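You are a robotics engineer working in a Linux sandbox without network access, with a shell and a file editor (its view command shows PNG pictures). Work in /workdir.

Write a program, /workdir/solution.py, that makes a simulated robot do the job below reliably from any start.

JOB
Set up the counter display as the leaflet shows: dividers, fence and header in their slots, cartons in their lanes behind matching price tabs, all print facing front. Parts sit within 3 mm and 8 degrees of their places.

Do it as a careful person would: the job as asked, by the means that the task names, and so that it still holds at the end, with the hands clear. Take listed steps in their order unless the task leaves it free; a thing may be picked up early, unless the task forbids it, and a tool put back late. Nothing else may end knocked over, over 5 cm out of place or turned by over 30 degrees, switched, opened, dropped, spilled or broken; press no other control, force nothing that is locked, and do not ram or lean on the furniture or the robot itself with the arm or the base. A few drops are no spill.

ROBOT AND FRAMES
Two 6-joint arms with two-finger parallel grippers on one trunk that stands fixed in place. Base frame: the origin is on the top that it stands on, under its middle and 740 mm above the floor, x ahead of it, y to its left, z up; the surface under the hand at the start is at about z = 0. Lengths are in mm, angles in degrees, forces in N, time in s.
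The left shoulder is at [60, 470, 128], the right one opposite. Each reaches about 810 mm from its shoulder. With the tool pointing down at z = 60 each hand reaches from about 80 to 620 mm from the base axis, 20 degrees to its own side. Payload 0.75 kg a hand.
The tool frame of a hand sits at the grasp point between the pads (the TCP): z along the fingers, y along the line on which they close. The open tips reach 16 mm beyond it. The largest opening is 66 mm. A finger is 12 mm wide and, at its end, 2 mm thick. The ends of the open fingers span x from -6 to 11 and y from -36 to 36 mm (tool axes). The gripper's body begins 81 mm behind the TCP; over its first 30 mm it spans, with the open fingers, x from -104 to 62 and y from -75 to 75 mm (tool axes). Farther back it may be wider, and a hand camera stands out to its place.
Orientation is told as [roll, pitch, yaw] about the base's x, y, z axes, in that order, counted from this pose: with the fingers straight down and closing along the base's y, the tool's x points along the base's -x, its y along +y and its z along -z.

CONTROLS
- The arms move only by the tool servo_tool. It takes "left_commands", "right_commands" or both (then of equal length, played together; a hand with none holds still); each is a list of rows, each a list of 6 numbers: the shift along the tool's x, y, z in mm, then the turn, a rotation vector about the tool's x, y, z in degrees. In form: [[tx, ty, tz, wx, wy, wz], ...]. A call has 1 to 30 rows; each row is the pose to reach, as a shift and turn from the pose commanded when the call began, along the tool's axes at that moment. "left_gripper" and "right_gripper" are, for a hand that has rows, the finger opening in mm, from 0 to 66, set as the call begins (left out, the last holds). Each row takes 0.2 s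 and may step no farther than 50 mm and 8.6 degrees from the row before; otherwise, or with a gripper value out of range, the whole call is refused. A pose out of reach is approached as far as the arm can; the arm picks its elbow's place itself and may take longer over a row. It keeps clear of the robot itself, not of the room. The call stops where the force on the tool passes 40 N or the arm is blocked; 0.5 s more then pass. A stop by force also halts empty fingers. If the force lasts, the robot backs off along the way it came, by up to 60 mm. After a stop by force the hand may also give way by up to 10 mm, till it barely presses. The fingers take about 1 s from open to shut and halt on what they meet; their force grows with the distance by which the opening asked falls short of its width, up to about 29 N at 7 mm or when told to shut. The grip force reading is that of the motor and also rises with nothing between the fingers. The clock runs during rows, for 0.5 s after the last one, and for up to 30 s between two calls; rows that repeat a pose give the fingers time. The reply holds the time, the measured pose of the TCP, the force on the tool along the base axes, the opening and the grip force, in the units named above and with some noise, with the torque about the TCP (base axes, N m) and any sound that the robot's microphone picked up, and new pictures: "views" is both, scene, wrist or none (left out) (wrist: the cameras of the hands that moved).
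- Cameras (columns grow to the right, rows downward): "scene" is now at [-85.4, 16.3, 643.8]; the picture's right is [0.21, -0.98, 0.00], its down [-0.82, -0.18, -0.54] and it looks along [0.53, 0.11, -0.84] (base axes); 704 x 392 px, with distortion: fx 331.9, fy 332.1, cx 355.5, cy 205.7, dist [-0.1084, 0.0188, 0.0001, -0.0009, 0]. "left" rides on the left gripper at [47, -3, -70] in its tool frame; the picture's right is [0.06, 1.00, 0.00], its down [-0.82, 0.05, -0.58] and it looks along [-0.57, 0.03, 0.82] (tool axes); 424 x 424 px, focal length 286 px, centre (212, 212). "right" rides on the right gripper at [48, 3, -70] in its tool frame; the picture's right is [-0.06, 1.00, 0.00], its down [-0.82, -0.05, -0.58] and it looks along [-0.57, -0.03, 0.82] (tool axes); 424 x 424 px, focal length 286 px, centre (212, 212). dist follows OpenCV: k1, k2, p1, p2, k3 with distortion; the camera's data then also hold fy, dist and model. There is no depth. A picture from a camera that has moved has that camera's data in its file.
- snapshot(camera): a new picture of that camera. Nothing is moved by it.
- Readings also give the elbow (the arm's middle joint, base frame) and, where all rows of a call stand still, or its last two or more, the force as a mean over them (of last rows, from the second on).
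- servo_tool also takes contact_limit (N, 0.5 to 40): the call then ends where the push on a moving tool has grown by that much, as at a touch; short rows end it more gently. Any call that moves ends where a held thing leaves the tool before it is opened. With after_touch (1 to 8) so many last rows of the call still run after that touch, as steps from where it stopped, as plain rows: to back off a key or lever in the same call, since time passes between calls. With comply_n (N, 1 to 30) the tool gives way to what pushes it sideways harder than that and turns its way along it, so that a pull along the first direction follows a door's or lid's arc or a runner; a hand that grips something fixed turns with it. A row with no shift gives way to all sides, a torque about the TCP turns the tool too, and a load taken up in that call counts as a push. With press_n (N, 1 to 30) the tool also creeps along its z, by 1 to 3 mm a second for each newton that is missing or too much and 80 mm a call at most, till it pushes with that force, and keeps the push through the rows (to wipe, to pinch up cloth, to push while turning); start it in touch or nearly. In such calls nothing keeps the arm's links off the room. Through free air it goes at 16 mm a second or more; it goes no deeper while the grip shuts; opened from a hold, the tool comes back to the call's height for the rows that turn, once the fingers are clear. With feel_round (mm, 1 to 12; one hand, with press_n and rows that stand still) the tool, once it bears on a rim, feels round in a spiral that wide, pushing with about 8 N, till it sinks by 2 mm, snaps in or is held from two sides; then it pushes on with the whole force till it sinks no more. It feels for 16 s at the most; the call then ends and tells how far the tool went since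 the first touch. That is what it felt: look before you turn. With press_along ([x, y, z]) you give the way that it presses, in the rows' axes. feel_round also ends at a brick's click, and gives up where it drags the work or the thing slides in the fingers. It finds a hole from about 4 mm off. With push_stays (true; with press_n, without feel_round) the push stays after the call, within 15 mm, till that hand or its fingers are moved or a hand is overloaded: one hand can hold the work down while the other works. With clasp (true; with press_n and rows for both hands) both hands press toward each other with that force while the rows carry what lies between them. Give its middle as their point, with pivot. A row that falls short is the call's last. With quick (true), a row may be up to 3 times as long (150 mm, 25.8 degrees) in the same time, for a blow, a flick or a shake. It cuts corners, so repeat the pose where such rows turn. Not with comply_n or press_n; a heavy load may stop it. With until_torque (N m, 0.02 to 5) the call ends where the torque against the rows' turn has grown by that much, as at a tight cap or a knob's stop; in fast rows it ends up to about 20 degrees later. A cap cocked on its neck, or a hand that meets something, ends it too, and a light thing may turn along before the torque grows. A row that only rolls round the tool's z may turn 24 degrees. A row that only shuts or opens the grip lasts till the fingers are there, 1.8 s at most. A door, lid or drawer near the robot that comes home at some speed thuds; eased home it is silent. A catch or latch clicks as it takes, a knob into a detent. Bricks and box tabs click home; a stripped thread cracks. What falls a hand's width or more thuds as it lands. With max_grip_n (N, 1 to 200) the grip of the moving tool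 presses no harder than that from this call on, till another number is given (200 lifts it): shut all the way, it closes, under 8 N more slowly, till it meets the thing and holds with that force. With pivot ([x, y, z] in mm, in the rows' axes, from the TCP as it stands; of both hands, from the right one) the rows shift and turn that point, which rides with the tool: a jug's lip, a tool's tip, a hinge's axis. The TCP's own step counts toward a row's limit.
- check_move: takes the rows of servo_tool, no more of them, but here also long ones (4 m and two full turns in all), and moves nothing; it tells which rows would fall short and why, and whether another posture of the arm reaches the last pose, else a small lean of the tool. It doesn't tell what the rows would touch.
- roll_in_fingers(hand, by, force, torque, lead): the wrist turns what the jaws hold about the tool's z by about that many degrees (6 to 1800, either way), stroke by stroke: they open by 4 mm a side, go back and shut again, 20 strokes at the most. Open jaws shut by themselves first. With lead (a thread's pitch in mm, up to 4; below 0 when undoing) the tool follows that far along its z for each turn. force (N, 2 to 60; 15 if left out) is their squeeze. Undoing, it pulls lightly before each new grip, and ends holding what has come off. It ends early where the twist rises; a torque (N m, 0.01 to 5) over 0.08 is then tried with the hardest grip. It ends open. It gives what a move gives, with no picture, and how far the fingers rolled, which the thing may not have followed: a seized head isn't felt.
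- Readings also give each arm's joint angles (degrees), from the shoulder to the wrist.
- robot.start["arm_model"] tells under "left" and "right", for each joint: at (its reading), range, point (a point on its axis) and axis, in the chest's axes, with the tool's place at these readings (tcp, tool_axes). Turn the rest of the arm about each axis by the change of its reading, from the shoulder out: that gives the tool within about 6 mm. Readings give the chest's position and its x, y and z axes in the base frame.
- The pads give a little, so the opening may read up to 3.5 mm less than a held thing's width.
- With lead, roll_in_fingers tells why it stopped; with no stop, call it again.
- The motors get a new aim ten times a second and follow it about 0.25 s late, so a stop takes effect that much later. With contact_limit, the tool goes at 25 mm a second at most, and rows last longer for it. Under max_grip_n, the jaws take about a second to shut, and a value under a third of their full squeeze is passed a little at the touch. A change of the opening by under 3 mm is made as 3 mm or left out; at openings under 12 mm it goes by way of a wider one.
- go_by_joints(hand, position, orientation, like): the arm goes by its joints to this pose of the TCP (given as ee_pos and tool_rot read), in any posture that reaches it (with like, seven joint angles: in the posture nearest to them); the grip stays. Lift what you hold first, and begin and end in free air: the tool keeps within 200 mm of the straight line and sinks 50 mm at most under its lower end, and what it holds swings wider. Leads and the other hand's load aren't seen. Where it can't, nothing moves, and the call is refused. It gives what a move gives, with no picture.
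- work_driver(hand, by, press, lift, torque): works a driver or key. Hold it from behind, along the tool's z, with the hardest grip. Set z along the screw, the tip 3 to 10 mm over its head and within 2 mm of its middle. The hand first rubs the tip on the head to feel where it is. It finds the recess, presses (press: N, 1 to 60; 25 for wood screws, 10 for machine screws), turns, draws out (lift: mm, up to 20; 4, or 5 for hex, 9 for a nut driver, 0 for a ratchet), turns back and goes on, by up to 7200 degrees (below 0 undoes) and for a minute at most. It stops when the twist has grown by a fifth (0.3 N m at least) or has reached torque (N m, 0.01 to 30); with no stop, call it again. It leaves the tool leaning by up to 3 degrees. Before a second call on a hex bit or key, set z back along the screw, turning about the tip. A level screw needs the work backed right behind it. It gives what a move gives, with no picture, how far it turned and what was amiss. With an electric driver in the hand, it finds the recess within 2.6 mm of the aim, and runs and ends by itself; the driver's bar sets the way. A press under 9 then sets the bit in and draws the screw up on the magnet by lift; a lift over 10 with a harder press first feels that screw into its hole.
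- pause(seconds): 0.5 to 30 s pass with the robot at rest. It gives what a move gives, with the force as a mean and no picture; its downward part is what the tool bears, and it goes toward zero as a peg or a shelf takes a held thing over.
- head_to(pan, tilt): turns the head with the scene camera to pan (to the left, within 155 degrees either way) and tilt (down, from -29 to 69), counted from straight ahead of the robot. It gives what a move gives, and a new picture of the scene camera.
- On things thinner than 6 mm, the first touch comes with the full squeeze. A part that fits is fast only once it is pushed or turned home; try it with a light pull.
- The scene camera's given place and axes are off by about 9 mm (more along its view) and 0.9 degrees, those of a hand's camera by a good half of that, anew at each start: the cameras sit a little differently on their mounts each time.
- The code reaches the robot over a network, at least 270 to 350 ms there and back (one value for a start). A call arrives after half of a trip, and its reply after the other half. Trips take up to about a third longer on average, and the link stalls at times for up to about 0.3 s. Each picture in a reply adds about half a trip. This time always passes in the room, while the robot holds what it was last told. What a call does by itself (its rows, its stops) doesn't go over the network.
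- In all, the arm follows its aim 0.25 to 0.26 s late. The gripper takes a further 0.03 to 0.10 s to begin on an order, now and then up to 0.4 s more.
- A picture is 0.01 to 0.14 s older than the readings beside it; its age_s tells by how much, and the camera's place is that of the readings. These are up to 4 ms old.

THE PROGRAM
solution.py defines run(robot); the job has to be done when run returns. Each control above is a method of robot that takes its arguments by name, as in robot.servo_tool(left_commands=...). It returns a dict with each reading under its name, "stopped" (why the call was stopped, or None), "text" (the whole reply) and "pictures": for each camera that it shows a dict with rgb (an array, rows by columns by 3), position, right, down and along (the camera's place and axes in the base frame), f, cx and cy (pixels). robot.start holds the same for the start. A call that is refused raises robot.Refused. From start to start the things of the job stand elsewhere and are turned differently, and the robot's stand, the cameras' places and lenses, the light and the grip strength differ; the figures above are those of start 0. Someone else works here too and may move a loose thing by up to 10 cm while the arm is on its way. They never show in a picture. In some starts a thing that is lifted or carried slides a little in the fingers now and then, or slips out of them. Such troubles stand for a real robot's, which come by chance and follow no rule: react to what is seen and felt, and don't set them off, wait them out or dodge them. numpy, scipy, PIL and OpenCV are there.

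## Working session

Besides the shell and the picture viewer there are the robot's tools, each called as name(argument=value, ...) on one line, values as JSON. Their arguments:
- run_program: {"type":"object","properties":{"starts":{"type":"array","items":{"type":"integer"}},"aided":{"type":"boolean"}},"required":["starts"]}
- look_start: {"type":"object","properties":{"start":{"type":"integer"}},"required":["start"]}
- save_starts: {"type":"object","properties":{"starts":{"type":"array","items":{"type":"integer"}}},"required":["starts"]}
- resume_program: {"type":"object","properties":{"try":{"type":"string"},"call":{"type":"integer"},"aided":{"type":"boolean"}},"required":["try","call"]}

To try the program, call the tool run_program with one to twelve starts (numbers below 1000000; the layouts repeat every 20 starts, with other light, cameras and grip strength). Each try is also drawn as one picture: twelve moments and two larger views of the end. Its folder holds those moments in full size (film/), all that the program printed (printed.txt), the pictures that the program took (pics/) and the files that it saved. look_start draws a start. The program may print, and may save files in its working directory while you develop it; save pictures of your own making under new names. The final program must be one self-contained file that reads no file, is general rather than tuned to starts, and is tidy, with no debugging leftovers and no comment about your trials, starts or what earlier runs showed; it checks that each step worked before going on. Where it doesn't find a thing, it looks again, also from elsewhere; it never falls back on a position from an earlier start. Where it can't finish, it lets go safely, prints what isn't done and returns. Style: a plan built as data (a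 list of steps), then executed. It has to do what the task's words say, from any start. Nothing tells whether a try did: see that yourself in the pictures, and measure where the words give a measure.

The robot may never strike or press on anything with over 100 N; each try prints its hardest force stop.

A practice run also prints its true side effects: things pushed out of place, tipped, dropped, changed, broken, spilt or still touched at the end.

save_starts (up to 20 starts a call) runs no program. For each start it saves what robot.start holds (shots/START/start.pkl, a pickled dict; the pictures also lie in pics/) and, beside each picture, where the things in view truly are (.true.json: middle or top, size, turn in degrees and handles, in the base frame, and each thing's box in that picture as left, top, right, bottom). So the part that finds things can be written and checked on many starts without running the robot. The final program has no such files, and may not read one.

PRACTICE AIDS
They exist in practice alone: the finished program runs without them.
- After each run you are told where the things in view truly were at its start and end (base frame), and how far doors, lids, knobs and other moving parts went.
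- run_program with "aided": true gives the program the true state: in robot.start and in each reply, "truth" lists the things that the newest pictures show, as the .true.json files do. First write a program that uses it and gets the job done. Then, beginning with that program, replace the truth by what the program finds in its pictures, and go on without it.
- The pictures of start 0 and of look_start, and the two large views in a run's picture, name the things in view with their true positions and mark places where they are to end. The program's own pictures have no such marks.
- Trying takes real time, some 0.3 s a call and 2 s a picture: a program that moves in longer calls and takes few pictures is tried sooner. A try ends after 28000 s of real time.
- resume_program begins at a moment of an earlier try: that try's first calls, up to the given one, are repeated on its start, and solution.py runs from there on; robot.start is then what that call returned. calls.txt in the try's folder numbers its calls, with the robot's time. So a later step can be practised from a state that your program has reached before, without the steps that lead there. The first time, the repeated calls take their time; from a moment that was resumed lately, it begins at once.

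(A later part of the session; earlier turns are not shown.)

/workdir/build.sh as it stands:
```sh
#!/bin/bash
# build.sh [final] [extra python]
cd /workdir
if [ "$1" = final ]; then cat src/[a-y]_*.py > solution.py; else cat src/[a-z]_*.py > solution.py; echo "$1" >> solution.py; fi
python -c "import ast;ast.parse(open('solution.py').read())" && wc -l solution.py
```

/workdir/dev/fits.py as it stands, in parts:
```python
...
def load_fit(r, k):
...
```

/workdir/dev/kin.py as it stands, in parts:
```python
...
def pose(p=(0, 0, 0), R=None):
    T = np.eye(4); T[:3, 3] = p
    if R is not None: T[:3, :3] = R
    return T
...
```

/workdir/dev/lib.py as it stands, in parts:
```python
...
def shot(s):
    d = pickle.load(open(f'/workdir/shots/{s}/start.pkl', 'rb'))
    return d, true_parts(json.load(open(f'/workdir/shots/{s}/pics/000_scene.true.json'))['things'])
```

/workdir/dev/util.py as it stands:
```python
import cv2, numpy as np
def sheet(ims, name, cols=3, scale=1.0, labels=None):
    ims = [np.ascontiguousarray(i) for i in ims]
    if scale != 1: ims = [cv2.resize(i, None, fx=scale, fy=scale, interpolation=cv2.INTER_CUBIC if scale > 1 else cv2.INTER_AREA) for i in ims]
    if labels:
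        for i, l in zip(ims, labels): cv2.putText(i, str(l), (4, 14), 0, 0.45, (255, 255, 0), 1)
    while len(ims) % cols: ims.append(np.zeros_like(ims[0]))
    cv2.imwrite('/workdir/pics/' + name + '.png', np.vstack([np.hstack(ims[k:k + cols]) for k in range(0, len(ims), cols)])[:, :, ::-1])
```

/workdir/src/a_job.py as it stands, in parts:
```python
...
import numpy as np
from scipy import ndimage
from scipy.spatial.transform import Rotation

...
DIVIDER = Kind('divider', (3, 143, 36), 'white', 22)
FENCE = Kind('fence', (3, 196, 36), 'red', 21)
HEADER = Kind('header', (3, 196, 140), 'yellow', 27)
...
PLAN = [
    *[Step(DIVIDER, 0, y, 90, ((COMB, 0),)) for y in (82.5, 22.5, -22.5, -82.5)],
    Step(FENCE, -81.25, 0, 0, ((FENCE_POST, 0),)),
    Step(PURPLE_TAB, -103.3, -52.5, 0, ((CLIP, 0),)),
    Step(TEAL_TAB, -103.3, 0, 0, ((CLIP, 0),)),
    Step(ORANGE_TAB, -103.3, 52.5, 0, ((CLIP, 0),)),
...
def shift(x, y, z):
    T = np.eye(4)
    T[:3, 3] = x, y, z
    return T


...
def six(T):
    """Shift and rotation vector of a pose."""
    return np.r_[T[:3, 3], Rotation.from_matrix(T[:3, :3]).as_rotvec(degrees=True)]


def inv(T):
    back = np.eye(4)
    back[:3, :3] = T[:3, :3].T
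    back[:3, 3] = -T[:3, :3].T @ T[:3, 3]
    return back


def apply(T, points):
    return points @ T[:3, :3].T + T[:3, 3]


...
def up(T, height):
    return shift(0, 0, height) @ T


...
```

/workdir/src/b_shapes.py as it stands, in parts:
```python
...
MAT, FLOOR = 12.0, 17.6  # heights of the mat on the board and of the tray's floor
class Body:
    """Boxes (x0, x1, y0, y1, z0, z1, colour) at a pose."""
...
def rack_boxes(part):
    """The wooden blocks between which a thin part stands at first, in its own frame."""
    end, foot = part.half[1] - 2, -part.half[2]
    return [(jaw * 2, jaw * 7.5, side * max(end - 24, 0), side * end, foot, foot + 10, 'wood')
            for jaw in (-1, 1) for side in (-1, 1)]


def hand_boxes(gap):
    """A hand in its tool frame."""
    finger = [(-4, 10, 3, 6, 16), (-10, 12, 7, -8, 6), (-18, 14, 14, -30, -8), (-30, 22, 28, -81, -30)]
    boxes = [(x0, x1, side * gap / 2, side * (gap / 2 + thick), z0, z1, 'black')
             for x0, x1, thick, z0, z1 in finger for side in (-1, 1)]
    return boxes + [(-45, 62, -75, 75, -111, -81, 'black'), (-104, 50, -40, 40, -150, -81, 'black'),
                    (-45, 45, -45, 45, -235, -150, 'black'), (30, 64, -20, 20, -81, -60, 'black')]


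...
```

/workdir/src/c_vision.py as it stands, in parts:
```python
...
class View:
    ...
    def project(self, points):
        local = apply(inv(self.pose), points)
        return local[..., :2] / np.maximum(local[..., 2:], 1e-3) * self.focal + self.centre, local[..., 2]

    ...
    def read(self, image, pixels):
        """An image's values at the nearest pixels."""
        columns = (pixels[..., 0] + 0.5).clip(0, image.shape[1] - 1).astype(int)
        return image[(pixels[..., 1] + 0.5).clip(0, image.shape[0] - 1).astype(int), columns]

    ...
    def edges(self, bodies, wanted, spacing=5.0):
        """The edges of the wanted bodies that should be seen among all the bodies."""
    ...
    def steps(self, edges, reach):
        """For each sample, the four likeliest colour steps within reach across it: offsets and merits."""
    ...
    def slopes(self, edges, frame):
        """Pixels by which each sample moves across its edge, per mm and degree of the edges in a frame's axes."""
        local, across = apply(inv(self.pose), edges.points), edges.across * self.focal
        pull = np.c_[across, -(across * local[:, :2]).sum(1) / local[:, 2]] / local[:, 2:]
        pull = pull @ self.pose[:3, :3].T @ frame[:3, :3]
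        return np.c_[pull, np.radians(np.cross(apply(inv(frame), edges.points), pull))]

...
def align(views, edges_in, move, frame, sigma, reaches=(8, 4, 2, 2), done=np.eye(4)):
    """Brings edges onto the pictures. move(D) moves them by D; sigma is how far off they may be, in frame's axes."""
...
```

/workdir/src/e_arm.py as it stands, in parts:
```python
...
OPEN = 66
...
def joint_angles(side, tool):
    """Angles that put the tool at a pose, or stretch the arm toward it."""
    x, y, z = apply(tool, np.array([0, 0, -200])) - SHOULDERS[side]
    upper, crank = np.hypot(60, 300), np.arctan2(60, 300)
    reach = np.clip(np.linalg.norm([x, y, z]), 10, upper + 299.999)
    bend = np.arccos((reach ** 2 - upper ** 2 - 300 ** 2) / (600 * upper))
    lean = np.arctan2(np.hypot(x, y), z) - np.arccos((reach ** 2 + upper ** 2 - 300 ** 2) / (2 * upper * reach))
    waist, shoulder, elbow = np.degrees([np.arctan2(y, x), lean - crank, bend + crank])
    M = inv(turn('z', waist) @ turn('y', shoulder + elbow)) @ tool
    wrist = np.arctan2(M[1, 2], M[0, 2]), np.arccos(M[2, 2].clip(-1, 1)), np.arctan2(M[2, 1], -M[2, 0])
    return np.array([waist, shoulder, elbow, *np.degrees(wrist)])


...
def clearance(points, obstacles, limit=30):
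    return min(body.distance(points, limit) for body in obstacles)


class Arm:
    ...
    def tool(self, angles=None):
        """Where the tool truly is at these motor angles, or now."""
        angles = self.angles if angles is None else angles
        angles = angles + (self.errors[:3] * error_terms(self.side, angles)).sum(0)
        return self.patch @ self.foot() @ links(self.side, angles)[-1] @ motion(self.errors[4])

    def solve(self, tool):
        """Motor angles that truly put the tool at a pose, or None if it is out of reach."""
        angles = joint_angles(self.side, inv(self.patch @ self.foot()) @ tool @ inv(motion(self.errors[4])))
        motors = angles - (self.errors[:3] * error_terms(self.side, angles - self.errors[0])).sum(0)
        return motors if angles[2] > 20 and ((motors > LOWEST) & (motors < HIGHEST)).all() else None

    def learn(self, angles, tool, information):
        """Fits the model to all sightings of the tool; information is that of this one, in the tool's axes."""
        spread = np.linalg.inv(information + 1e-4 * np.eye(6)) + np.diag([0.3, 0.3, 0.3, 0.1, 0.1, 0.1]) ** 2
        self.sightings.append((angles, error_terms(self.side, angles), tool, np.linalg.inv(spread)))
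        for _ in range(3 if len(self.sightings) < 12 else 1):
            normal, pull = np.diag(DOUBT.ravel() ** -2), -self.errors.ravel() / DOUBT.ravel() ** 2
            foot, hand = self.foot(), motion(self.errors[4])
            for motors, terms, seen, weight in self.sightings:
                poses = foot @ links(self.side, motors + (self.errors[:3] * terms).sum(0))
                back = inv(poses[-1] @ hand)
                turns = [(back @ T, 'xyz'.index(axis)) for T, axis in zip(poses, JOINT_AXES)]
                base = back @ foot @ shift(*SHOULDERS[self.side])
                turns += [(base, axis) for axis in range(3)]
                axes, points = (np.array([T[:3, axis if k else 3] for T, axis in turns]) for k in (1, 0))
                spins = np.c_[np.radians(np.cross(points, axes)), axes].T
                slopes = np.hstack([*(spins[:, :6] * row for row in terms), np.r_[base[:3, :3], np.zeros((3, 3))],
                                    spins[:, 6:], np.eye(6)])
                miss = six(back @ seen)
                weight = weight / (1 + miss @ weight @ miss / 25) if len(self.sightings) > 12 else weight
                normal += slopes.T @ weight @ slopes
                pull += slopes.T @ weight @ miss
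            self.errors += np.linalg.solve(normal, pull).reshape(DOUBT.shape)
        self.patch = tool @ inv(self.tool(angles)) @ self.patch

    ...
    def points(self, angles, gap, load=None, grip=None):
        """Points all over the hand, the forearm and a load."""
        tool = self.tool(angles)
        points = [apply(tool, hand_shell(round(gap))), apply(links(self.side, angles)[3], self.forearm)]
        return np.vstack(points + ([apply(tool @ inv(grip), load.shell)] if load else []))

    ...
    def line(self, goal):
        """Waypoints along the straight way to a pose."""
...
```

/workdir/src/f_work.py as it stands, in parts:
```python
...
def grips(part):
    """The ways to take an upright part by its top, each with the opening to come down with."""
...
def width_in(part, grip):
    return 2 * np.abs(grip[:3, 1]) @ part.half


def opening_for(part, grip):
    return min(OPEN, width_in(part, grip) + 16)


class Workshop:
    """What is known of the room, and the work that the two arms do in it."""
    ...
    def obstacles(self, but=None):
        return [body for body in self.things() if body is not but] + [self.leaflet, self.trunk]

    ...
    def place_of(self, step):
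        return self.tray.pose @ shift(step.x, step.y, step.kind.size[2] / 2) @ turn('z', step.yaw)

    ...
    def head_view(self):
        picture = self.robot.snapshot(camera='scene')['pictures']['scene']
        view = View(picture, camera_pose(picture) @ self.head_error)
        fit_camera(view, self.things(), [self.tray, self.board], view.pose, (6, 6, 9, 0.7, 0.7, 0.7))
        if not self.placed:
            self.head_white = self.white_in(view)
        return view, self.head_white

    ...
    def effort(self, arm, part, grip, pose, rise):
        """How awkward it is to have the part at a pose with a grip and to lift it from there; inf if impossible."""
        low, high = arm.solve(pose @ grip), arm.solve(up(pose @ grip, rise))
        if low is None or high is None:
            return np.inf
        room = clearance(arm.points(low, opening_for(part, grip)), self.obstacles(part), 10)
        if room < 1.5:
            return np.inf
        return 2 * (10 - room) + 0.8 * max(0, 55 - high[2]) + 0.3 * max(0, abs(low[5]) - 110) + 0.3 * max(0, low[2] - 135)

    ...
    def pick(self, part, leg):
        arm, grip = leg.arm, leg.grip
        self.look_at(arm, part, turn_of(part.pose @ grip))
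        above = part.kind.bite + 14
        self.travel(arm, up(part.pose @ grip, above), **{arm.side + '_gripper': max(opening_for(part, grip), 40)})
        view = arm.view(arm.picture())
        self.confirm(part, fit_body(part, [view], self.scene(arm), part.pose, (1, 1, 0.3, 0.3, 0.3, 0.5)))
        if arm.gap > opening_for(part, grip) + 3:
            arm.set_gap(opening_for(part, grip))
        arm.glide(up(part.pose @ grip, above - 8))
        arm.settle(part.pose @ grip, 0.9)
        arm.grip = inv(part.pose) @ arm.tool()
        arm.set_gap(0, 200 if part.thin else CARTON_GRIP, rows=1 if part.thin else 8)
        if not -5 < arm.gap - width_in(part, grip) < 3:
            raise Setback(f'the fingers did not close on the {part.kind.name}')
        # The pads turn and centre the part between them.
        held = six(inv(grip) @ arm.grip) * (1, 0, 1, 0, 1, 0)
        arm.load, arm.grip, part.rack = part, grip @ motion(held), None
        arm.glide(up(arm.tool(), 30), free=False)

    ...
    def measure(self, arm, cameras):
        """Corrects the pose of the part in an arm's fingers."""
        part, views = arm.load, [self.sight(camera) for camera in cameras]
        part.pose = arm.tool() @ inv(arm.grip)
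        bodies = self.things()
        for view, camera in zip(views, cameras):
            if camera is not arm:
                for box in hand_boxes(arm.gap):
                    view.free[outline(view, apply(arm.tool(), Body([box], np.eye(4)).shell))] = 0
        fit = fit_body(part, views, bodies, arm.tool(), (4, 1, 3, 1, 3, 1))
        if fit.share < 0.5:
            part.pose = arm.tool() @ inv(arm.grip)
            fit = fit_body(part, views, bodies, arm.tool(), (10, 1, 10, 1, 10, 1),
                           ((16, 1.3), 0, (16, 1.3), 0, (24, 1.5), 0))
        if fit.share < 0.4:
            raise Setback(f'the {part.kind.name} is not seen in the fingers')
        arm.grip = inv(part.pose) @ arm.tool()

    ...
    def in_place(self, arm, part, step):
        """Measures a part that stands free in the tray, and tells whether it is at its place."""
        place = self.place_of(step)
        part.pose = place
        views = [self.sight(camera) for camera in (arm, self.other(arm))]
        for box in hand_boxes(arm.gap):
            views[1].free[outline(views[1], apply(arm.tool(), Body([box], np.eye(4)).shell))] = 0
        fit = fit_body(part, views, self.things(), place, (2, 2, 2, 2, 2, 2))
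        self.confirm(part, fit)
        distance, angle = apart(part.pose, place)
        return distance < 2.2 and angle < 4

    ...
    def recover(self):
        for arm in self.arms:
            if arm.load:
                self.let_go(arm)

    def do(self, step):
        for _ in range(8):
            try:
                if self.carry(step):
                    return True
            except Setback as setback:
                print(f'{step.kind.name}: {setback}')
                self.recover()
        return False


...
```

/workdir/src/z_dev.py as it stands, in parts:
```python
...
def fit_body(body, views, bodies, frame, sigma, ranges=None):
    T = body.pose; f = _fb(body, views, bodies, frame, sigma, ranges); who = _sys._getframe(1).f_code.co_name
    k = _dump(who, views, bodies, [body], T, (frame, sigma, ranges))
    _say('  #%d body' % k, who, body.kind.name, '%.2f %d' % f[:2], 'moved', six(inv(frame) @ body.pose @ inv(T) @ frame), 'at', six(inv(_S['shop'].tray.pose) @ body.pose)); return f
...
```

View /workdir/pics/f.png

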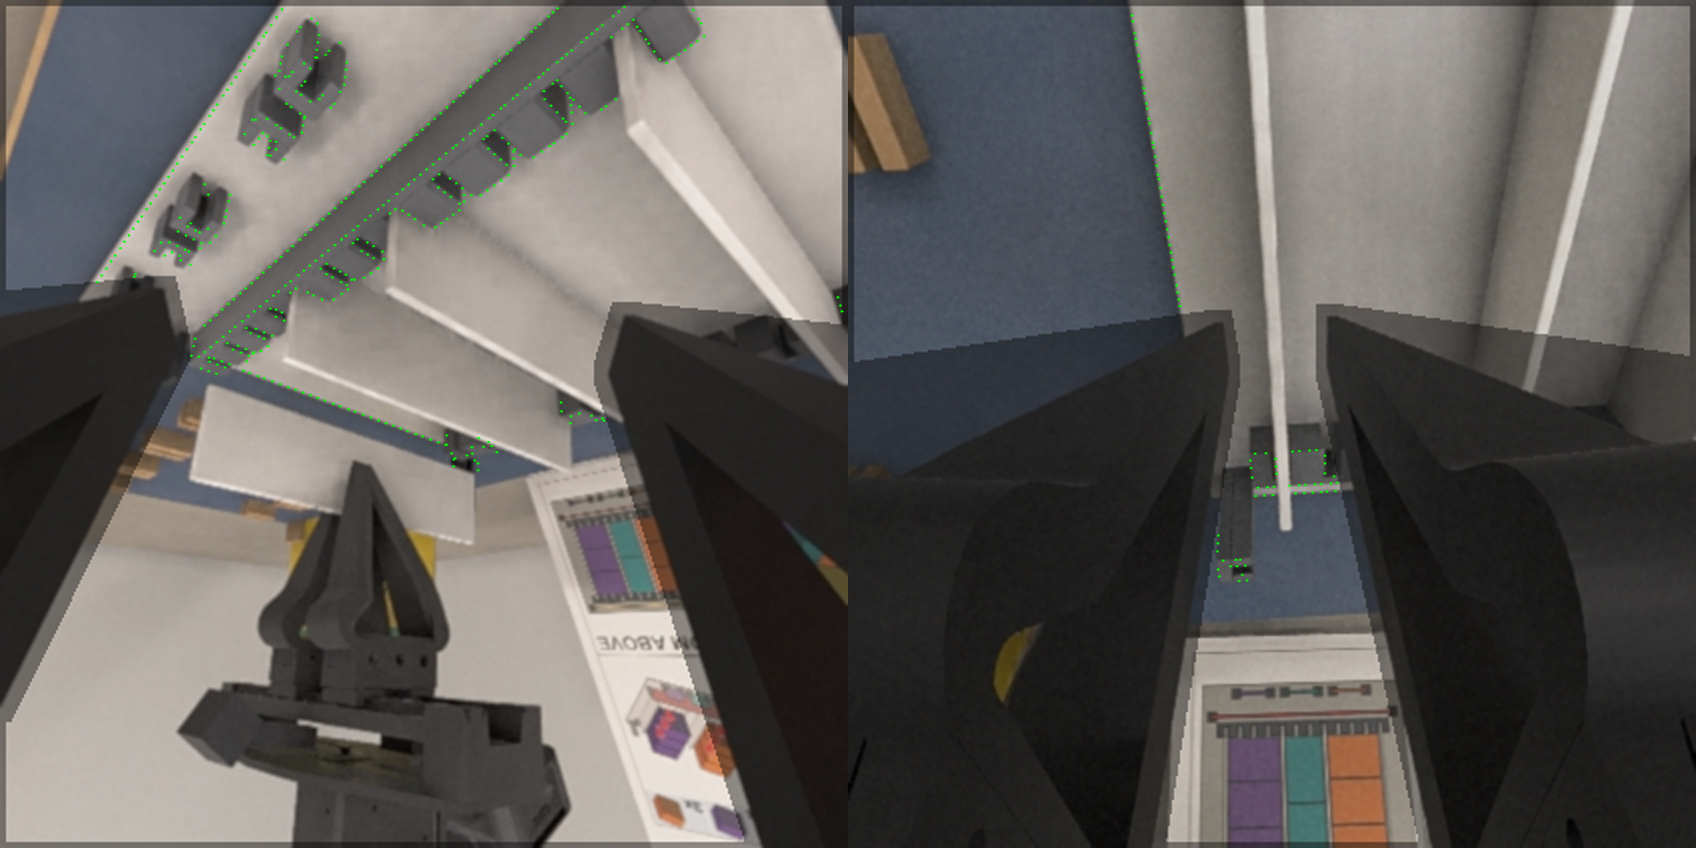

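```bash
cd /workdir/dev && cat > t1.py <<'E'
from fits import *
import lib
for k in (63,68):
    d,views,bodies,tg=load_fit('9.24',k)
    v=views[0]; v.pose=d['before']; frame,sigma,_=d['args']
    def move(c): v.pose=inv(c)@v.pose; print('  ',six(inv(frame)@c@frame))
    f=align([v],lambda s:s.edges(bodies,tg),move,frame,sigma,(5,3,2)); print(f[:2])
    v.pose=d['before']; E=v.edges(bodies,tg); S=v.slopes(E,frame); print(np.abs(S).max(0), np.abs(S).mean(0)); w,m=v.steps(E,5); print(np.abs(w).max())
E
python t1.py
```

```text
   [ 0.17 -0.03  0.02  0.26  0.03  0.25]
   [ 0.25 -0.15  1.51 -0.32 -0.19 -0.32]
   [-0.42  0.43 -1.4   0.    0.14 -0.08]
(0.09, 18)
[2.8  2.65 1.04 4.48 3.65 3.35] [1.5  1.38 0.42 2.19 2.36 1.09]
5.744713485474879
   [-0.3  -0.12  0.04  0.    0.09 -0.04]
   [-0.39 -1.24 -0.72  0.11 -0.09 -0.04]
   [-0.5  -0.75 -0.53 -0.05 -0.15  0.28]
(0.8947368421052632, 17)
[1.32 2.39 1.37 3.16 2.85 2.35] [0.48 1.22 0.64 1.57 1.14 0.83]
5.729301972890582
```

```bash
cd /workdir/dev && cat > t1.py <<'E'
from fits import *
for k in (45,53,58,63,68):
    d,views,bodies,tg=load_fit('9.24',k); R=d['before'][:3,:3]; print(k, np.abs(R@R.T-np.eye(3)).max())
E
python t1.py; cd ..; sed -i 's/^def inv(T):/def inv(T):\n    return np.linalg.inv(T)\n\n\ndef inv_old(T):/' src/a_job.py; python - <<'E'
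import re
s=open('/workdir/src/a_job.py').read()
a=s.index('def inv(T):'); b=s.index('def apply(')
s=s[:a]+s[b:]
s=s.replace("from scipy import ndimage\n","from numpy.linalg import inv, norm\nfrom scipy import ndimage\n")
open('/workdir/src/a_job.py','w').write(s)
E
sed -i 's/np\.linalg\.norm/norm/g; s/np\.linalg\.inv/inv/g' src/[a-f]_*.py; sed -i 's/        self.patch = tool @ inv(self.tool(angles)) @ self.patch/        self.patch = motion(six(tool @ inv(self.tool(angles)) @ self.patch))/' src/e_arm.py
cd dev; cat > t2.py <<'E'
from fits import *
class R: pass
def offline(s, run=None):
    d, parts = shot(s % 20); r = R(); r.start = d
    w = Workshop(r); off = {0:(0,0),9:(0,0),12:(50,-100),13:(50,0),17:(50,0)}.get(s % 20,(50,-50))
    for b in (w.tray,w.board,w.table,w.leaflet): b.pose = shift(296+off[0],5.5+off[1],FLOOR)
    w.loose = parts
    for p in parts:
        if p.thin: p.rack = Body(rack_boxes(p), p.pose); w.racks.append(p.rack)
    return w
if __name__ == '__main__':
  for s,kind,si in ((24,FENCE,4),(33,DIVIDER,0)):
    w = offline(s); part = [p for p in w.loose if p.kind is kind][0]; place = w.place_of(PLAN[si]); arm = w.arms[1]
    for g in grips(part):
        print('yaw %.0f tilt %.0f' % (np.degrees(np.arctan2(-g[0, 1], g[1, 1])), np.degrees(np.arcsin(g[2, 0]))), [None if q is None else q.round() for q in (arm.solve(part.pose@g), arm.solve(place@g), arm.solve(up(place@g,75)))], w.effort(arm,part,g,part.pose,50), w.effort(arm,part,g,place,75))
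E
python t2.py
```

```text
45 1.3516154873105535e-07
53 1.0948423394663287e-05
58 0.0008893954213343713
63 0.007975588496886843
68 0.0026640811214113658
yaw 90 tilt -0 [array([ 43.,  -7., 137.,   0.,  51., -47.]), array([ 64.,  29.,  83.,   0.,  68., -26.]), array([ 64.,  25.,  75.,   0.,  80., -26.])] 0.4998212898567118 inf
yaw 90 tilt -10 [array([ 36., -11., 141.,  11.,  45., -61.]), array([ 62.,  23.,  93.,   6.,  55., -30.]), array([ 62.,  18.,  86.,   5.,  67., -29.])] 1.871629651969198 inf
yaw 90 tilt 10 [array([ 48.,  -2., 132.,  -8.,  58., -37.]), array([ 66.,  35.,  73.,  -4.,  81., -23.]), array([ 66.,  32.,  64.,  -4.,  93., -24.])] 0.0 inf
yaw 90 tilt -20 [array([ 29., -14., 146.,  27.,  41., -81.]), array([ 60.,  19., 102.,  15.,  43., -39.]), array([ 60.,  13.,  95.,  12.,  55., -35.])] 3.1563265204044626 inf
yaw 90 tilt 20 [array([ 53.,   3., 127., -13.,  67., -30.]), array([ 68.,  43.,  61.,  -7.,  95., -22.]), array([ 68.,  40.,  51.,  -8., 107., -23.])] 0.0 inf
yaw 90 tilt -30 [array([  20.,  -14.,  149.,   44.,   42., -103.]), array([ 58.,  16., 110.,  30.,  32., -55.]), array([ 58.,   9., 104.,  23.,  44., -46.])] 4.300365076802856 inf
yaw 90 tilt 30 [array([ 56.,   9., 122., -17.,  75., -26.]), array([ 69.,  52.,  46., -11., 110., -22.]), None] 0.0 inf
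yaw 90 tilt -38 [array([  13.,  -11.,  152.,   57.,   46., -120.]), array([ 56.,  15., 116.,  52.,  26., -77.]), array([ 56.,   7., 110.,  36.,  36., -59.])] 8.062690448715033 inf
yaw 90 tilt 38 [array([ 58.,  14., 118., -19.,  81., -23.]), None, None] 0.0 inf
yaw -90 tilt -0 [array([ 42.,  -8., 137.,  -0.,  51., 132.]), array([ 64.,  28.,  85.,  -0.,  67., 154.]), array([ 64.,  24.,  77.,  -0.,  79., 154.])] 7.356987131126061 inf
yaw -90 tilt -10 [array([ 48.,  -3., 133.,  -8.,  58., 142.]), array([ 66.,  34.,  74.,  -4.,  81., 157.]), array([ 66.,  31.,  66.,  -4.,  93., 156.])] 9.678365261817733 inf
yaw -90 tilt 10 [array([ 35., -12., 142.,  12.,  45., 117.]), array([ 62.,  22.,  95.,   6.,  54., 149.]), array([ 62.,  17.,  87.,   5.,  67., 150.])] 4.297756517256973 inf
yaw -90 tilt -20 [array([ 52.,   2., 128., -13.,  67., 149.]), array([ 67.,  42.,  63.,  -8.,  94., 158.]), array([ 67.,  39.,  53.,  -8., 106., 156.])] 11.756762817452204 inf
yaw -90 tilt 20 [array([ 27., -14., 146.,  27.,  41.,  98.]), array([ 60.,  18., 103.,  15.,  42., 140.]), array([ 60.,  12.,  96.,  12.,  54., 144.])] 3.358900912095882 inf
yaw -90 tilt -30 [array([ 56.,   8., 123., -17.,  75., 154.]), array([ 69.,  50.,  49., -11., 109., 158.]), None] 13.191322617626053 inf
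yaw -90 tilt 30 [array([ 19., -13., 150.,  45.,  42.,  75.]), array([ 57.,  16., 111.,  31.,  31., 123.]), array([ 57.,   9., 105.,  23.,  43., 133.])] 4.472167954385145 inf
yaw -90 tilt -38 [array([ 58.,  13., 119., -19.,  81., 157.]), None, None] 14.024620021537276 inf
yaw -90 tilt 38 [array([ 12., -11., 152.,  57.,  46.,  58.]), array([ 55.,  15., 117.,  54.,  26., 100.]), array([ 55.,   7., 111.,  37.,  35., 120.])] 5.208290595379836 inf
yaw 90 tilt -0 [array([  45.,   22.,   96.,    0.,   62., -135.]), None, None] 7.5561721328902305 inf
yaw 90 tilt -10 [array([  42.,   27.,   89.,    7.,   72., -141.]), None, None] 9.283135259564 inf
yaw 90 tilt 10 [array([  48.,   18.,  103.,   -9.,   53., -126.]), None, None] 4.892827357058309 inf
yaw 90 tilt -20 [array([  39.,   32.,   81.,   12.,   83., -144.]), None, None] 10.334253967169161 inf
yaw 90 tilt 20 [array([  52.,   16.,  109.,  -22.,   45., -113.]), None, None] 0.9550050108165905 inf
yaw 90 tilt -30 [array([  37.,   38.,   73.,   17.,   93., -146.]), None, None] 25.277613498119337 inf
yaw 90 tilt 30 [array([ 56.,  15., 114., -40.,  40., -95.]), array([  72.,   58.,   35.,  -29.,   79., -104.]), None] 0.0 inf
yaw 90 tilt -38 [array([  35.,   43.,   67.,   21.,  102., -147.]), None, None] inf inf
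yaw 90 tilt 38 [array([ 60.,  15., 118., -56.,  40., -79.]), array([ 74.,  56.,  42., -38.,  74., -97.]), array([  74.,   55.,   29.,  -37.,   85., -106.])] 16.399218871034584 20.62158819517026
yaw -90 tilt -0 [array([44., 23., 95., -0., 62., 44.]), None, None] 0.0 inf
yaw -90 tilt -10 [array([ 48.,  19., 102.,  -9.,  53.,  53.]), None, None] 0.0 inf
yaw -90 tilt 10 [array([41., 28., 88.,  7., 73., 39.]), None, None] inf inf
yaw -90 tilt -20 [array([ 52.,  16., 108., -22.,  45.,  66.]), None, None] 0.0 inf
yaw -90 tilt 20 [array([38., 33., 80., 12., 83., 35.]), None, None] inf inf
yaw -90 tilt -30 [array([ 56.,  15., 114., -39.,  41.,  83.]), array([ 72.,  59.,  33., -29.,  80.,  75.]), None] 0.0 inf
yaw -90 tilt 30 [array([36., 39., 72., 17., 94., 34.]), None, None] inf inf
yaw -90 tilt -38 [array([ 59.,  15., 117., -55.,  40., 100.]), array([ 74.,  56.,  41., -38.,  75.,  82.]), None] 0.0 inf
yaw -90 tilt 38 [array([ 35.,  45.,  65.,  21., 102.,  33.]), None, None] inf inf
```

```bash
cd /workdir/dev && cat > t3.py <<'E'
from fits import *
# rectified side view of the worker's hand, seen by the watcher
def rect(v, tool, plane, sc=3, x=(-130,130), z=(-260,30)):
    X,Z=np.meshgrid(np.arange(*x,1/sc),np.arange(*z,1/sc))
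    P=np.stack([X,0*X,Z],-1) if plane=='x' else np.stack([0*X,X,Z],-1)
    px=v.project(apply(tool,P))[0].astype(np.float32)
    im=(255*(cv2.remap(v.image,px,None,cv2.INTER_CUBIC).clip(0)/255)**0.55).clip(0,255).astype(np.uint8)
    for a in range(-120,121,20): cv2.line(im,((a-x[0])*sc,0),((a-x[0])*sc,im.shape[0]),(0,255,0) if a==0 else (90,140,200),1)
    for a in range(-240,21,20): cv2.line(im,(0,(a-z[0])*sc),(im.shape[1],(a-z[0])*sc),(0,255,0) if a==0 else (90,140,200),1)
    return im
if __name__=='__main__':
  ims=[]
  for r,k in (('8',45),('9.32',35)):
    d,views,bodies,tg=load_fit(r,k); tool=d['args'][0]; print(apply(inv(tool),views[1].pose[:3,3]))
    ims.append(rect(views[1],tool,'x'))
  sheet(ims,'f',2)
E
python t3.py
```

```text
[  71.26  221.8  -165.8 ]
[  93.79  221.65 -116.53]
```

View /workdir/pics/f.png

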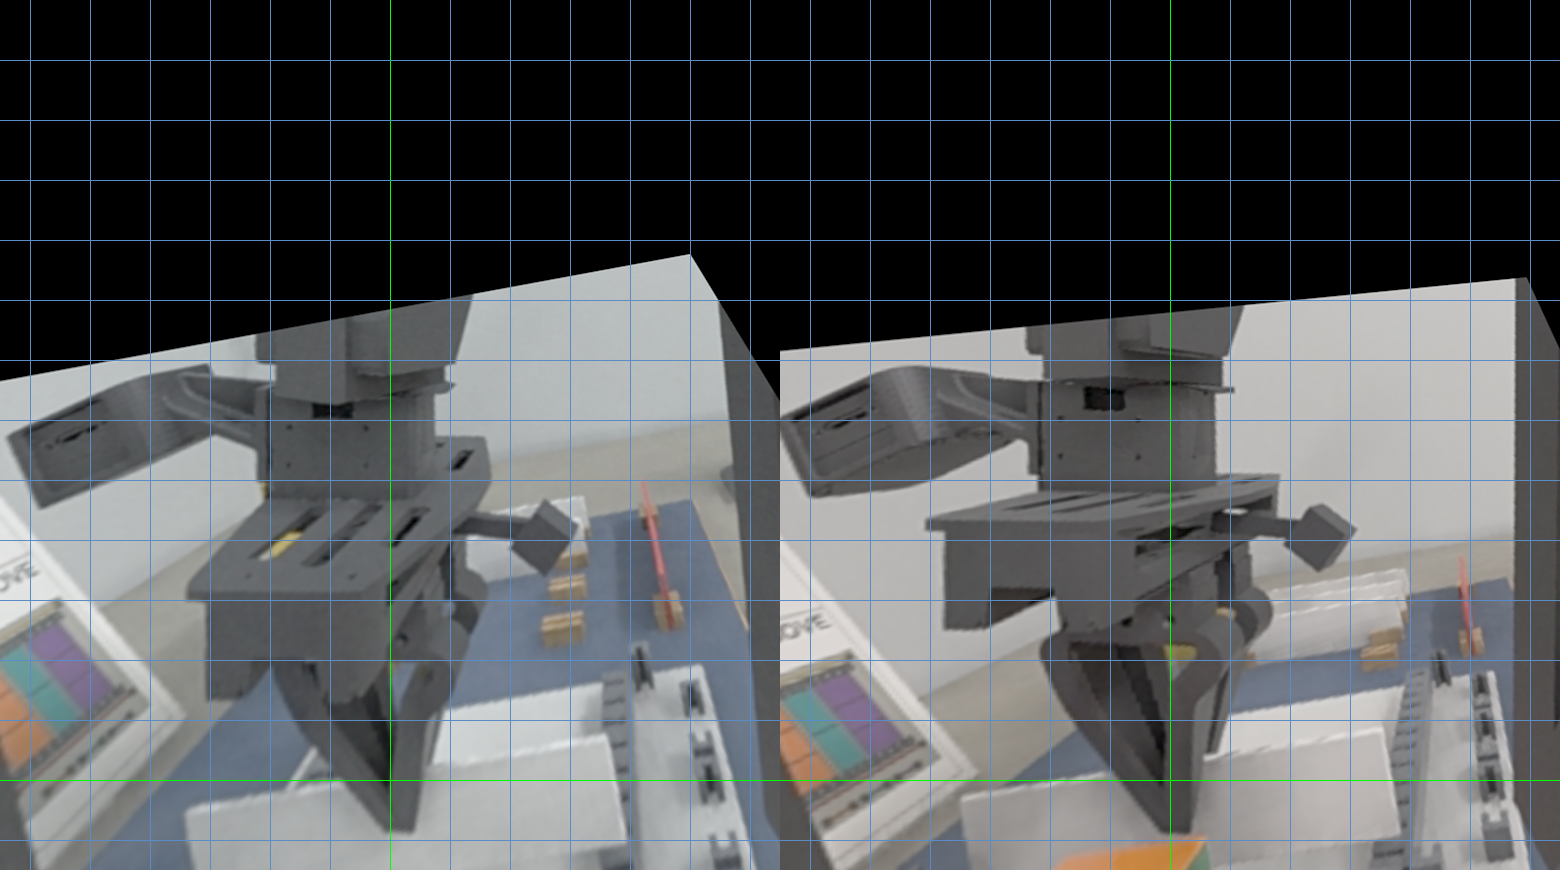

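```bash
cd /workdir && python - <<'E'
s=open('src/a_job.py').read()
s=s.replace("'red', 21)","'red', 18)")
open('src/a_job.py','w').write(s)
s=open('src/b_shapes.py').read()
s=s.replace("(-104, 50, -40, 40, -150, -81, 'black')","(-130, 30, -30, 30, -150, -90, 'black')")
open('src/b_shapes.py','w').write(s)
s=open('src/f_work.py').read()
s=s.replace("""        room = clearance(arm.points(low, opening_for(part, grip)), self.obstacles(part), 10)
        if room < 1.5:""","""        room = clearance(arm.points(low, min(OPEN, width_in(part, grip) + 10)), self.obstacles(part), 10)
        if room < 0.5:""")
a=s.index("        fit = fit_body(part, views, bodies, arm.tool(), (4, 1, 3, 1, 3, 1))"); b=s.index("        arm.grip = inv(part.pose) @ arm.tool()\n\n    def foot")
s=s[:a]+"""        expected = part.pose
        fit = fit_body(part, views, bodies, arm.tool(), (4, 0.7, 3, 0.4, 3, 0.4))
        if fit.share < 0.6:
            near, part.pose = part.pose, expected
            wide = fit_body(part, views, bodies, arm.tool(), (10, 0.7, 10, 0.4, 10, 0.4),
                            ((16, 1.3), 0, (16, 1.3), 0, (24, 1.5), 0))
            if wide.share < fit.share + 0.12:
                part.pose = near if fit.share > 0.3 else expected
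"""+s[b:]
s=s.replace("""        for _ in range(8):
            try:""","""        for _ in range(6):
            try:""")
s=s.replace("""                print(f'{step.kind.name}: {setback}')
                self.recover()""","""                print(f'{step.kind.name}: {setback}')
                if any(arm.load for arm in self.arms) or 'no way' in str(setback):
                    return False
                self.recover()""")
s=s.replace("""        place = self.place_of(step)
        parts = sorted(""","""        place = self.place_of(step)
        self.last_head = self.head_view()
        parts = sorted(""")
open('src/f_work.py','w').write(s)
E
./build.sh ""
```

```text
1345 solution.py
```

run_program(starts=[40,41,44,49,52])

```text
start 40: the program ran to its end; ended at 369 s after 189 calls; force stops 0; side effects: none; picture: runs/010_start40/film.png
truly, at the start (base frame, mm): lane divider middle [320.0, -165.0, 30.0], turned 0.0 degrees; lane divider middle [320.0, -220.0, 30.0], turned 0.0 degrees; lane divider middle [320.0, -275.0, 30.0], turned 0.0 degrees; lane divider middle [320.0, -330.0, 30.0], turned 0.0 degrees; front fence middle [195.0, -250.0, 30.0], turned -90.0 degrees; header panel middle [441.0, -280.0, 82.0], turned -90.0 degrees; orange price tab middle [190.0, 345.0, 28.0], turned -90.0 degrees; peg carton middle [262.0, 350.0, 41.0], turned -87.0 degrees; peg carton middle [262.0, 262.0, 41.0], turned -92.0 degrees; peg carton middle [262.0, 174.0, 41.0], turned -89.0 degrees; teal price tab middle [190.0, 260.0, 28.0], turned -90.0 degrees; straw carton middle [422.0, 350.0, 60.0], turned -92.0 degrees; straw carton middle [422.0, 262.0, 60.0], turned -89.0 degrees; purple price tab middle [190.0, 175.0, 28.0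], turned -90.0 degrees; tea light carton middle [340.0, 350.0, 41.0], turned -89.0 degrees; tea light carton middle [340.0, 262.0, 41.0], turned -87.0 degrees
truly, at the end (base frame, mm): lane divider middle [295.0, 88.0, 36.0], turned 0.0 degrees; lane divider middle [295.0, 28.0, 36.0], turned 0.0 degrees; lane divider middle [295.0, -18.0, 36.0], turned 0.0 degrees; lane divider middle [295.0, -77.0, 36.0], turned 0.0 degrees; front fence middle [195.0, -250.0, 30.0], turned -90.0 degrees; header panel middle [441.0, -280.0, 82.0], turned -90.0 degrees; orange price tab middle [190.0, 345.0, 28.0], turned -90.0 degrees; peg carton middle [262.0, 350.0, 41.0], turned -87.0 degrees; peg carton middle [262.0, 262.0, 41.0], turned -92.0 degrees; peg carton middle [262.0, 174.0, 41.0], turned -89.0 degrees; teal price tab middle [190.0, 260.0, 28.0], turned -90.0 degrees; straw carton middle [422.0, 350.0, 60.0], turned -92.0 degrees; straw carton middle [422.0, 262.0, 60.0], turned -89.0 degrees; purple price tab middle [190.0, 175.0, 28.0], turned -90.0 degrees; tea light carton middle [340.0, 350.0, 41.0], turned -89.0 degrees; tea light carton middle [340.0, 262.0, 41.0], turned -87.0 degrees
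fence: the fence is not where it was
fence: no clear way for the left arm
fence: no clear way for the left arm
fence: no clear way for the left arm
fence: no clear way for the left arm
fence: no clear way for the left arm
Not done: Step(kind=Kind(name='fence', size=(3, 196, 36), colour='red', bite=18), x=-81.25, y=0, yaw=0, gates=((20.0, 0),))
cpu 29 real 401

start 41: the program ran to its end; ended at 237 s after 118 calls; force stops 0; side effects: display divider0 is still touched; picture: runs/010_start41/film.png
truly, at the start (base frame, mm): lane divider middle [370.0, -215.0, 30.0], turned 0.0 degrees; lane divider middle [370.0, -270.0, 30.0], turned 0.0 degrees; lane divider middle [370.0, -325.0, 30.0], turned 0.0 degrees; lane divider middle [370.0, -380.0, 30.0], turned 0.0 degrees; front fence middle [245.0, -300.0, 30.0], turned -90.0 degrees; header panel middle [491.0, -330.0, 82.0], turned -90.0 degrees; orange price tab middle [240.0, 295.0, 28.0], turned -90.0 degrees; peg carton middle [312.0, 300.0, 41.0], turned -87.0 degrees; peg carton middle [312.0, 212.0, 41.0], turned -92.0 degrees; peg carton middle [312.0, 124.0, 41.0], turned -89.0 degrees; teal price tab middle [240.0, 210.0, 28.0], turned -90.0 degrees; straw carton middle [472.0, 300.0, 60.0], turned -92.0 degrees; straw carton middle [472.0, 212.0, 60.0], turned -89.0 degrees; purple price tab middle [240.0, 125.0, 28.0], turned -90.0 degrees; tea light carton middle [390.0, 300.0, 41.0], turned -89.0 degrees; tea light carton middle [390.0, 212.0, 41.0], turned -87.0 degrees
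truly, at the end (base frame, mm): lane divider middle [256.0, -411.0, 229.0], turned -178.0 degrees; lane divider middle [370.0, -270.0, 30.0], turned 0.0 degrees; lane divider middle [370.0, -325.0, 30.0], turned 0.0 degrees; lane divider middle [370.0, -380.0, 30.0], turned 0.0 degrees; front fence middle [245.0, -300.0, 30.0], turned -90.0 degrees; header panel middle [491.0, -330.0, 82.0], turned -90.0 degrees; orange price tab middle [240.0, 295.0, 28.0], turned -90.0 degrees; peg carton middle [312.0, 300.0, 41.0], turned -87.0 degrees; peg carton middle [312.0, 212.0, 41.0], turned -92.0 degrees; peg carton middle [312.0, 124.0, 41.0], turned -89.0 degrees; teal price tab middle [240.0, 210.0, 28.0], turned -90.0 degrees; straw carton middle [472.0, 300.0, 60.0], turned -92.0 degrees; straw carton middle [472.0, 212.0, 60.0], turned -89.0 degrees; purple price tab middle [240.0, 125.0, 28.0], turned -90.0 degrees; tea light carton middle [390.0, 300.0, 41.0], turned -89.0 degrees; tea light carton middle [390.0, 212.0, 41.0], turned -87.0 degrees
divider: the divider would not go in
Not done: Step(kind=Kind(name='divider', size=(3, 143, 36), colour='white', bite=22), x=0, y=82.5, yaw=90, gates=((13.7, 0),))
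cpu 21 real 345

start 44: the program ran to its end; ended at 509 s after 244 calls; force stops 0; side effects: none; picture: runs/010_start44/film.png
truly, at the start (base frame, mm): lane divider middle [370.0, -215.0, 30.0], turned 0.0 degrees; lane divider middle [370.0, -270.0, 30.0], turned 0.0 degrees; lane divider middle [370.0, -325.0, 30.0], turned 0.0 degrees; lane divider middle [370.0, -380.0, 30.0], turned 0.0 degrees; front fence middle [245.0, -300.0, 30.0], turned -90.0 degrees; header panel middle [494.0, -330.0, 82.0], turned -90.0 degrees; orange price tab middle [240.0, 295.0, 28.0], turned -90.0 degrees; peg carton middle [310.0, 309.0, 41.0], turned 87.0 degrees; peg carton middle [312.0, 212.0, 41.0], turned -92.0 degrees; peg carton middle [312.0, 124.0, 41.0], turned -89.0 degrees; teal price tab middle [240.0, 210.0, 28.0], turned -90.0 degrees; straw carton middle [472.0, 300.0, 60.0], turned -92.0 degrees; straw carton middle [472.0, 212.0, 60.0], turned -89.0 degrees; purple price tab middle [240.0, 125.0, 28.0], turned -90.0 degrees; tea light carton middle [390.0, 300.0, 41.0], turned -89.0 degrees; tea light carton middle [390.0, 212.0, 41.0], turned -87.0 degrees
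truly, at the end (base frame, mm): lane divider middle [345.0, 38.0, 36.0], turned 0.0 degrees; lane divider middle [345.0, -22.0, 36.0], turned 0.0 degrees; lane divider middle [345.0, -67.0, 36.0], turned 0.0 degrees; lane divider middle [346.0, -127.0, 36.0], turned 0.0 degrees; front fence middle [245.0, -300.0, 30.0], turned -90.0 degrees; header panel middle [494.0, -330.0, 82.0], turned -90.0 degrees; orange price tab middle [240.0, 295.0, 28.0], turned -90.0 degrees; peg carton middle [310.0, 309.0, 41.0], turned 87.0 degrees; peg carton middle [312.0, 212.0, 41.0], turned -92.0 degrees; peg carton middle [312.0, 124.0, 41.0], turned -89.0 degrees; teal price tab middle [240.0, 210.0, 28.0], turned -90.0 degrees; straw carton middle [472.0, 300.0, 60.0], turned -92.0 degrees; straw carton middle [472.0, 212.0, 60.0], turned -89.0 degrees; purple price tab middle [240.0, 125.0, 28.0], turned -90.0 degrees; tea light carton middle [390.0, 300.0, 41.0], turned -89.0 degrees; tea light carton middle [390.0, 212.0, 41.0], turned -87.0 degrees
fence: the fence is not where it was
fence: no fence was found
fence: no fence was found
fence: no fence was found
fence: no fence was found
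fence: no fence was found
Not done: Step(kind=Kind(name='fence', size=(3, 196, 36), colour='red', bite=18), x=-81.25, y=0, yaw=0, gates=((20.0, 0),))
cpu 29 real 481

start 49: the program ran to its end; ended at 443 s after 222 calls; force stops 0; side effects: none; picture: runs/010_start49/film.png
truly, at the start (base frame, mm): lane divider middle [320.0, -165.0, 30.0], turned 0.0 degrees; lane divider middle [320.0, -220.0, 30.0], turned 0.0 degrees; lane divider middle [320.0, -275.0, 30.0], turned 0.0 degrees; lane divider middle [320.0, -330.0, 30.0], turned 0.0 degrees; front fence middle [195.0, -250.0, 30.0], turned -90.0 degrees; header panel middle [441.0, -280.0, 82.0], turned -90.0 degrees; orange price tab middle [190.0, 345.0, 28.0], turned -90.0 degrees; peg carton middle [262.0, 350.0, 41.0], turned -87.0 degrees; peg carton middle [262.0, 262.0, 41.0], turned -92.0 degrees; peg carton middle [262.0, 174.0, 41.0], turned -89.0 degrees; teal price tab middle [190.0, 260.0, 28.0], turned -90.0 degrees; straw carton middle [422.0, 350.0, 60.0], turned -92.0 degrees; straw carton middle [422.0, 262.0, 60.0], turned -89.0 degrees; purple price tab middle [190.0, 175.0, 28.0], turned -90.0 degrees; tea light carton middle [340.0, 350.0, 41.0], turned -89.0 degrees; tea light carton middle [345.0, 254.0, 41.0], turned -73.0 degrees
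truly, at the end (base frame, mm): lane divider middle [295.0, 88.0, 36.0], turned 0.0 degrees; lane divider middle [295.0, 28.0, 36.0], turned 0.0 degrees; lane divider middle [295.0, -18.0, 36.0], turned 0.0 degrees; lane divider middle [295.0, -77.0, 36.0], turned 0.0 degrees; front fence middle [195.0, -250.0, 30.0], turned -90.0 degrees; header panel middle [441.0, -280.0, 82.0], turned -90.0 degrees; orange price tab middle [190.0, 345.0, 28.0], turned -90.0 degrees; peg carton middle [262.0, 350.0, 41.0], turned -87.0 degrees; peg carton middle [262.0, 262.0, 41.0], turned -92.0 degrees; peg carton middle [262.0, 174.0, 41.0], turned -89.0 degrees; teal price tab middle [190.0, 260.0, 28.0], turned -90.0 degrees; straw carton middle [422.0, 350.0, 60.0], turned -92.0 degrees; straw carton middle [422.0, 262.0, 60.0], turned -89.0 degrees; purple price tab middle [190.0, 175.0, 28.0], turned -90.0 degrees; tea light carton middle [340.0, 350.0, 41.0], turned -89.0 degrees; tea light carton middle [345.0, 254.0, 41.0], turned -73.0 degrees
divider: the divider is off its place
fence: the fence is not where it was
fence: no clear way for the left arm
fence: no clear way for the left arm
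fence: no clear way for the left arm
fence: no clear way for the left arm
fence: no clear way for the left arm
Not done: Step(kind=Kind(name='fence', size=(3, 196, 36), colour='red', bite=18), x=-81.25, y=0, yaw=0, gates=((20.0, 0),))
cpu 31 real 508

start 52: the program ran to its end; ended at 278 s after 133 calls; force stops 1, the hardest at 42 N; side effects: display divider2 is still touched; picture: runs/010_start52/film.png
truly, at the start (base frame, mm): lane divider middle [370.0, -265.0, 30.0], turned 0.0 degrees; lane divider middle [370.0, -320.0, 30.0], turned 0.0 degrees; lane divider middle [370.0, -375.0, 30.0], turned 0.0 degrees; lane divider middle [370.0, -430.0, 30.0], turned 0.0 degrees; front fence middle [245.0, -350.0, 30.0], turned -90.0 degrees; header panel middle [493.0, -380.0, 82.0], turned -90.0 degrees; orange price tab middle [240.0, 245.0, 28.0], turned -90.0 degrees; peg carton middle [318.0, 259.0, 41.0], turned 95.0 degrees; peg carton middle [307.0, 176.0, 41.0], turned 10.0 degrees; peg carton middle [312.0, 74.0, 41.0], turned -89.0 degrees; teal price tab middle [240.0, 160.0, 28.0], turned -90.0 degrees; straw carton middle [472.0, 250.0, 60.0], turned -92.0 degrees; straw carton middle [472.0, 162.0, 60.0], turned -89.0 degrees; purple price tab middle [240.0, 75.0, 28.0], turned -90.0 degrees; tea light carton middle [390.0, 250.0, 41.0], turned -89.0 degrees; tea light carton middle [390.0, 162.0, 41.0], turned -87.0 degrees
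truly, at the end (base frame, mm): lane divider middle [345.0, -15.0, 36.0], turned 0.0 degrees; lane divider middle [345.0, -75.0, 36.0], turned 0.0 degrees; lane divider middle [266.0, -445.0, 228.0], turned 0.0 degrees; lane divider middle [370.0, -430.0, 30.0], turned 0.0 degrees; front fence middle [245.0, -350.0, 30.0], turned -90.0 degrees; header panel middle [494.0, -380.0, 82.0], turned -90.0 degrees; orange price tab middle [240.0, 245.0, 28.0], turned -90.0 degrees; peg carton middle [318.0, 259.0, 41.0], turned 95.0 degrees; peg carton middle [307.0, 176.0, 41.0], turned 10.0 degrees; peg carton middle [312.0, 74.0, 41.0], turned -89.0 degrees; teal price tab middle [240.0, 160.0, 28.0], turned -90.0 degrees; straw carton middle [472.0, 250.0, 60.0], turned -92.0 degrees; straw carton middle [472.0, 162.0, 60.0], turned -89.0 degrees; purple price tab middle [240.0, 75.0, 28.0], turned -90.0 degrees; tea light carton middle [390.0, 250.0, 41.0], turned -89.0 degrees; tea light carton middle [390.0, 162.0, 41.0], turned -87.0 degrees
divider: the divider is off its place
divider: the divider is not where it was
divider: the right arm stopped: stopped in row 26 (right hand): the force on the tool passed its limit at 42 N (the readings are from after the stop); the commanded pose is now the measured one
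Not done: Step(kind=Kind(name='divider', size=(3, 143, 36), colour='white', bite=22), x=0, y=22.5, yaw=90, gates=((13.7, 0),))
cpu 18 real 350
```

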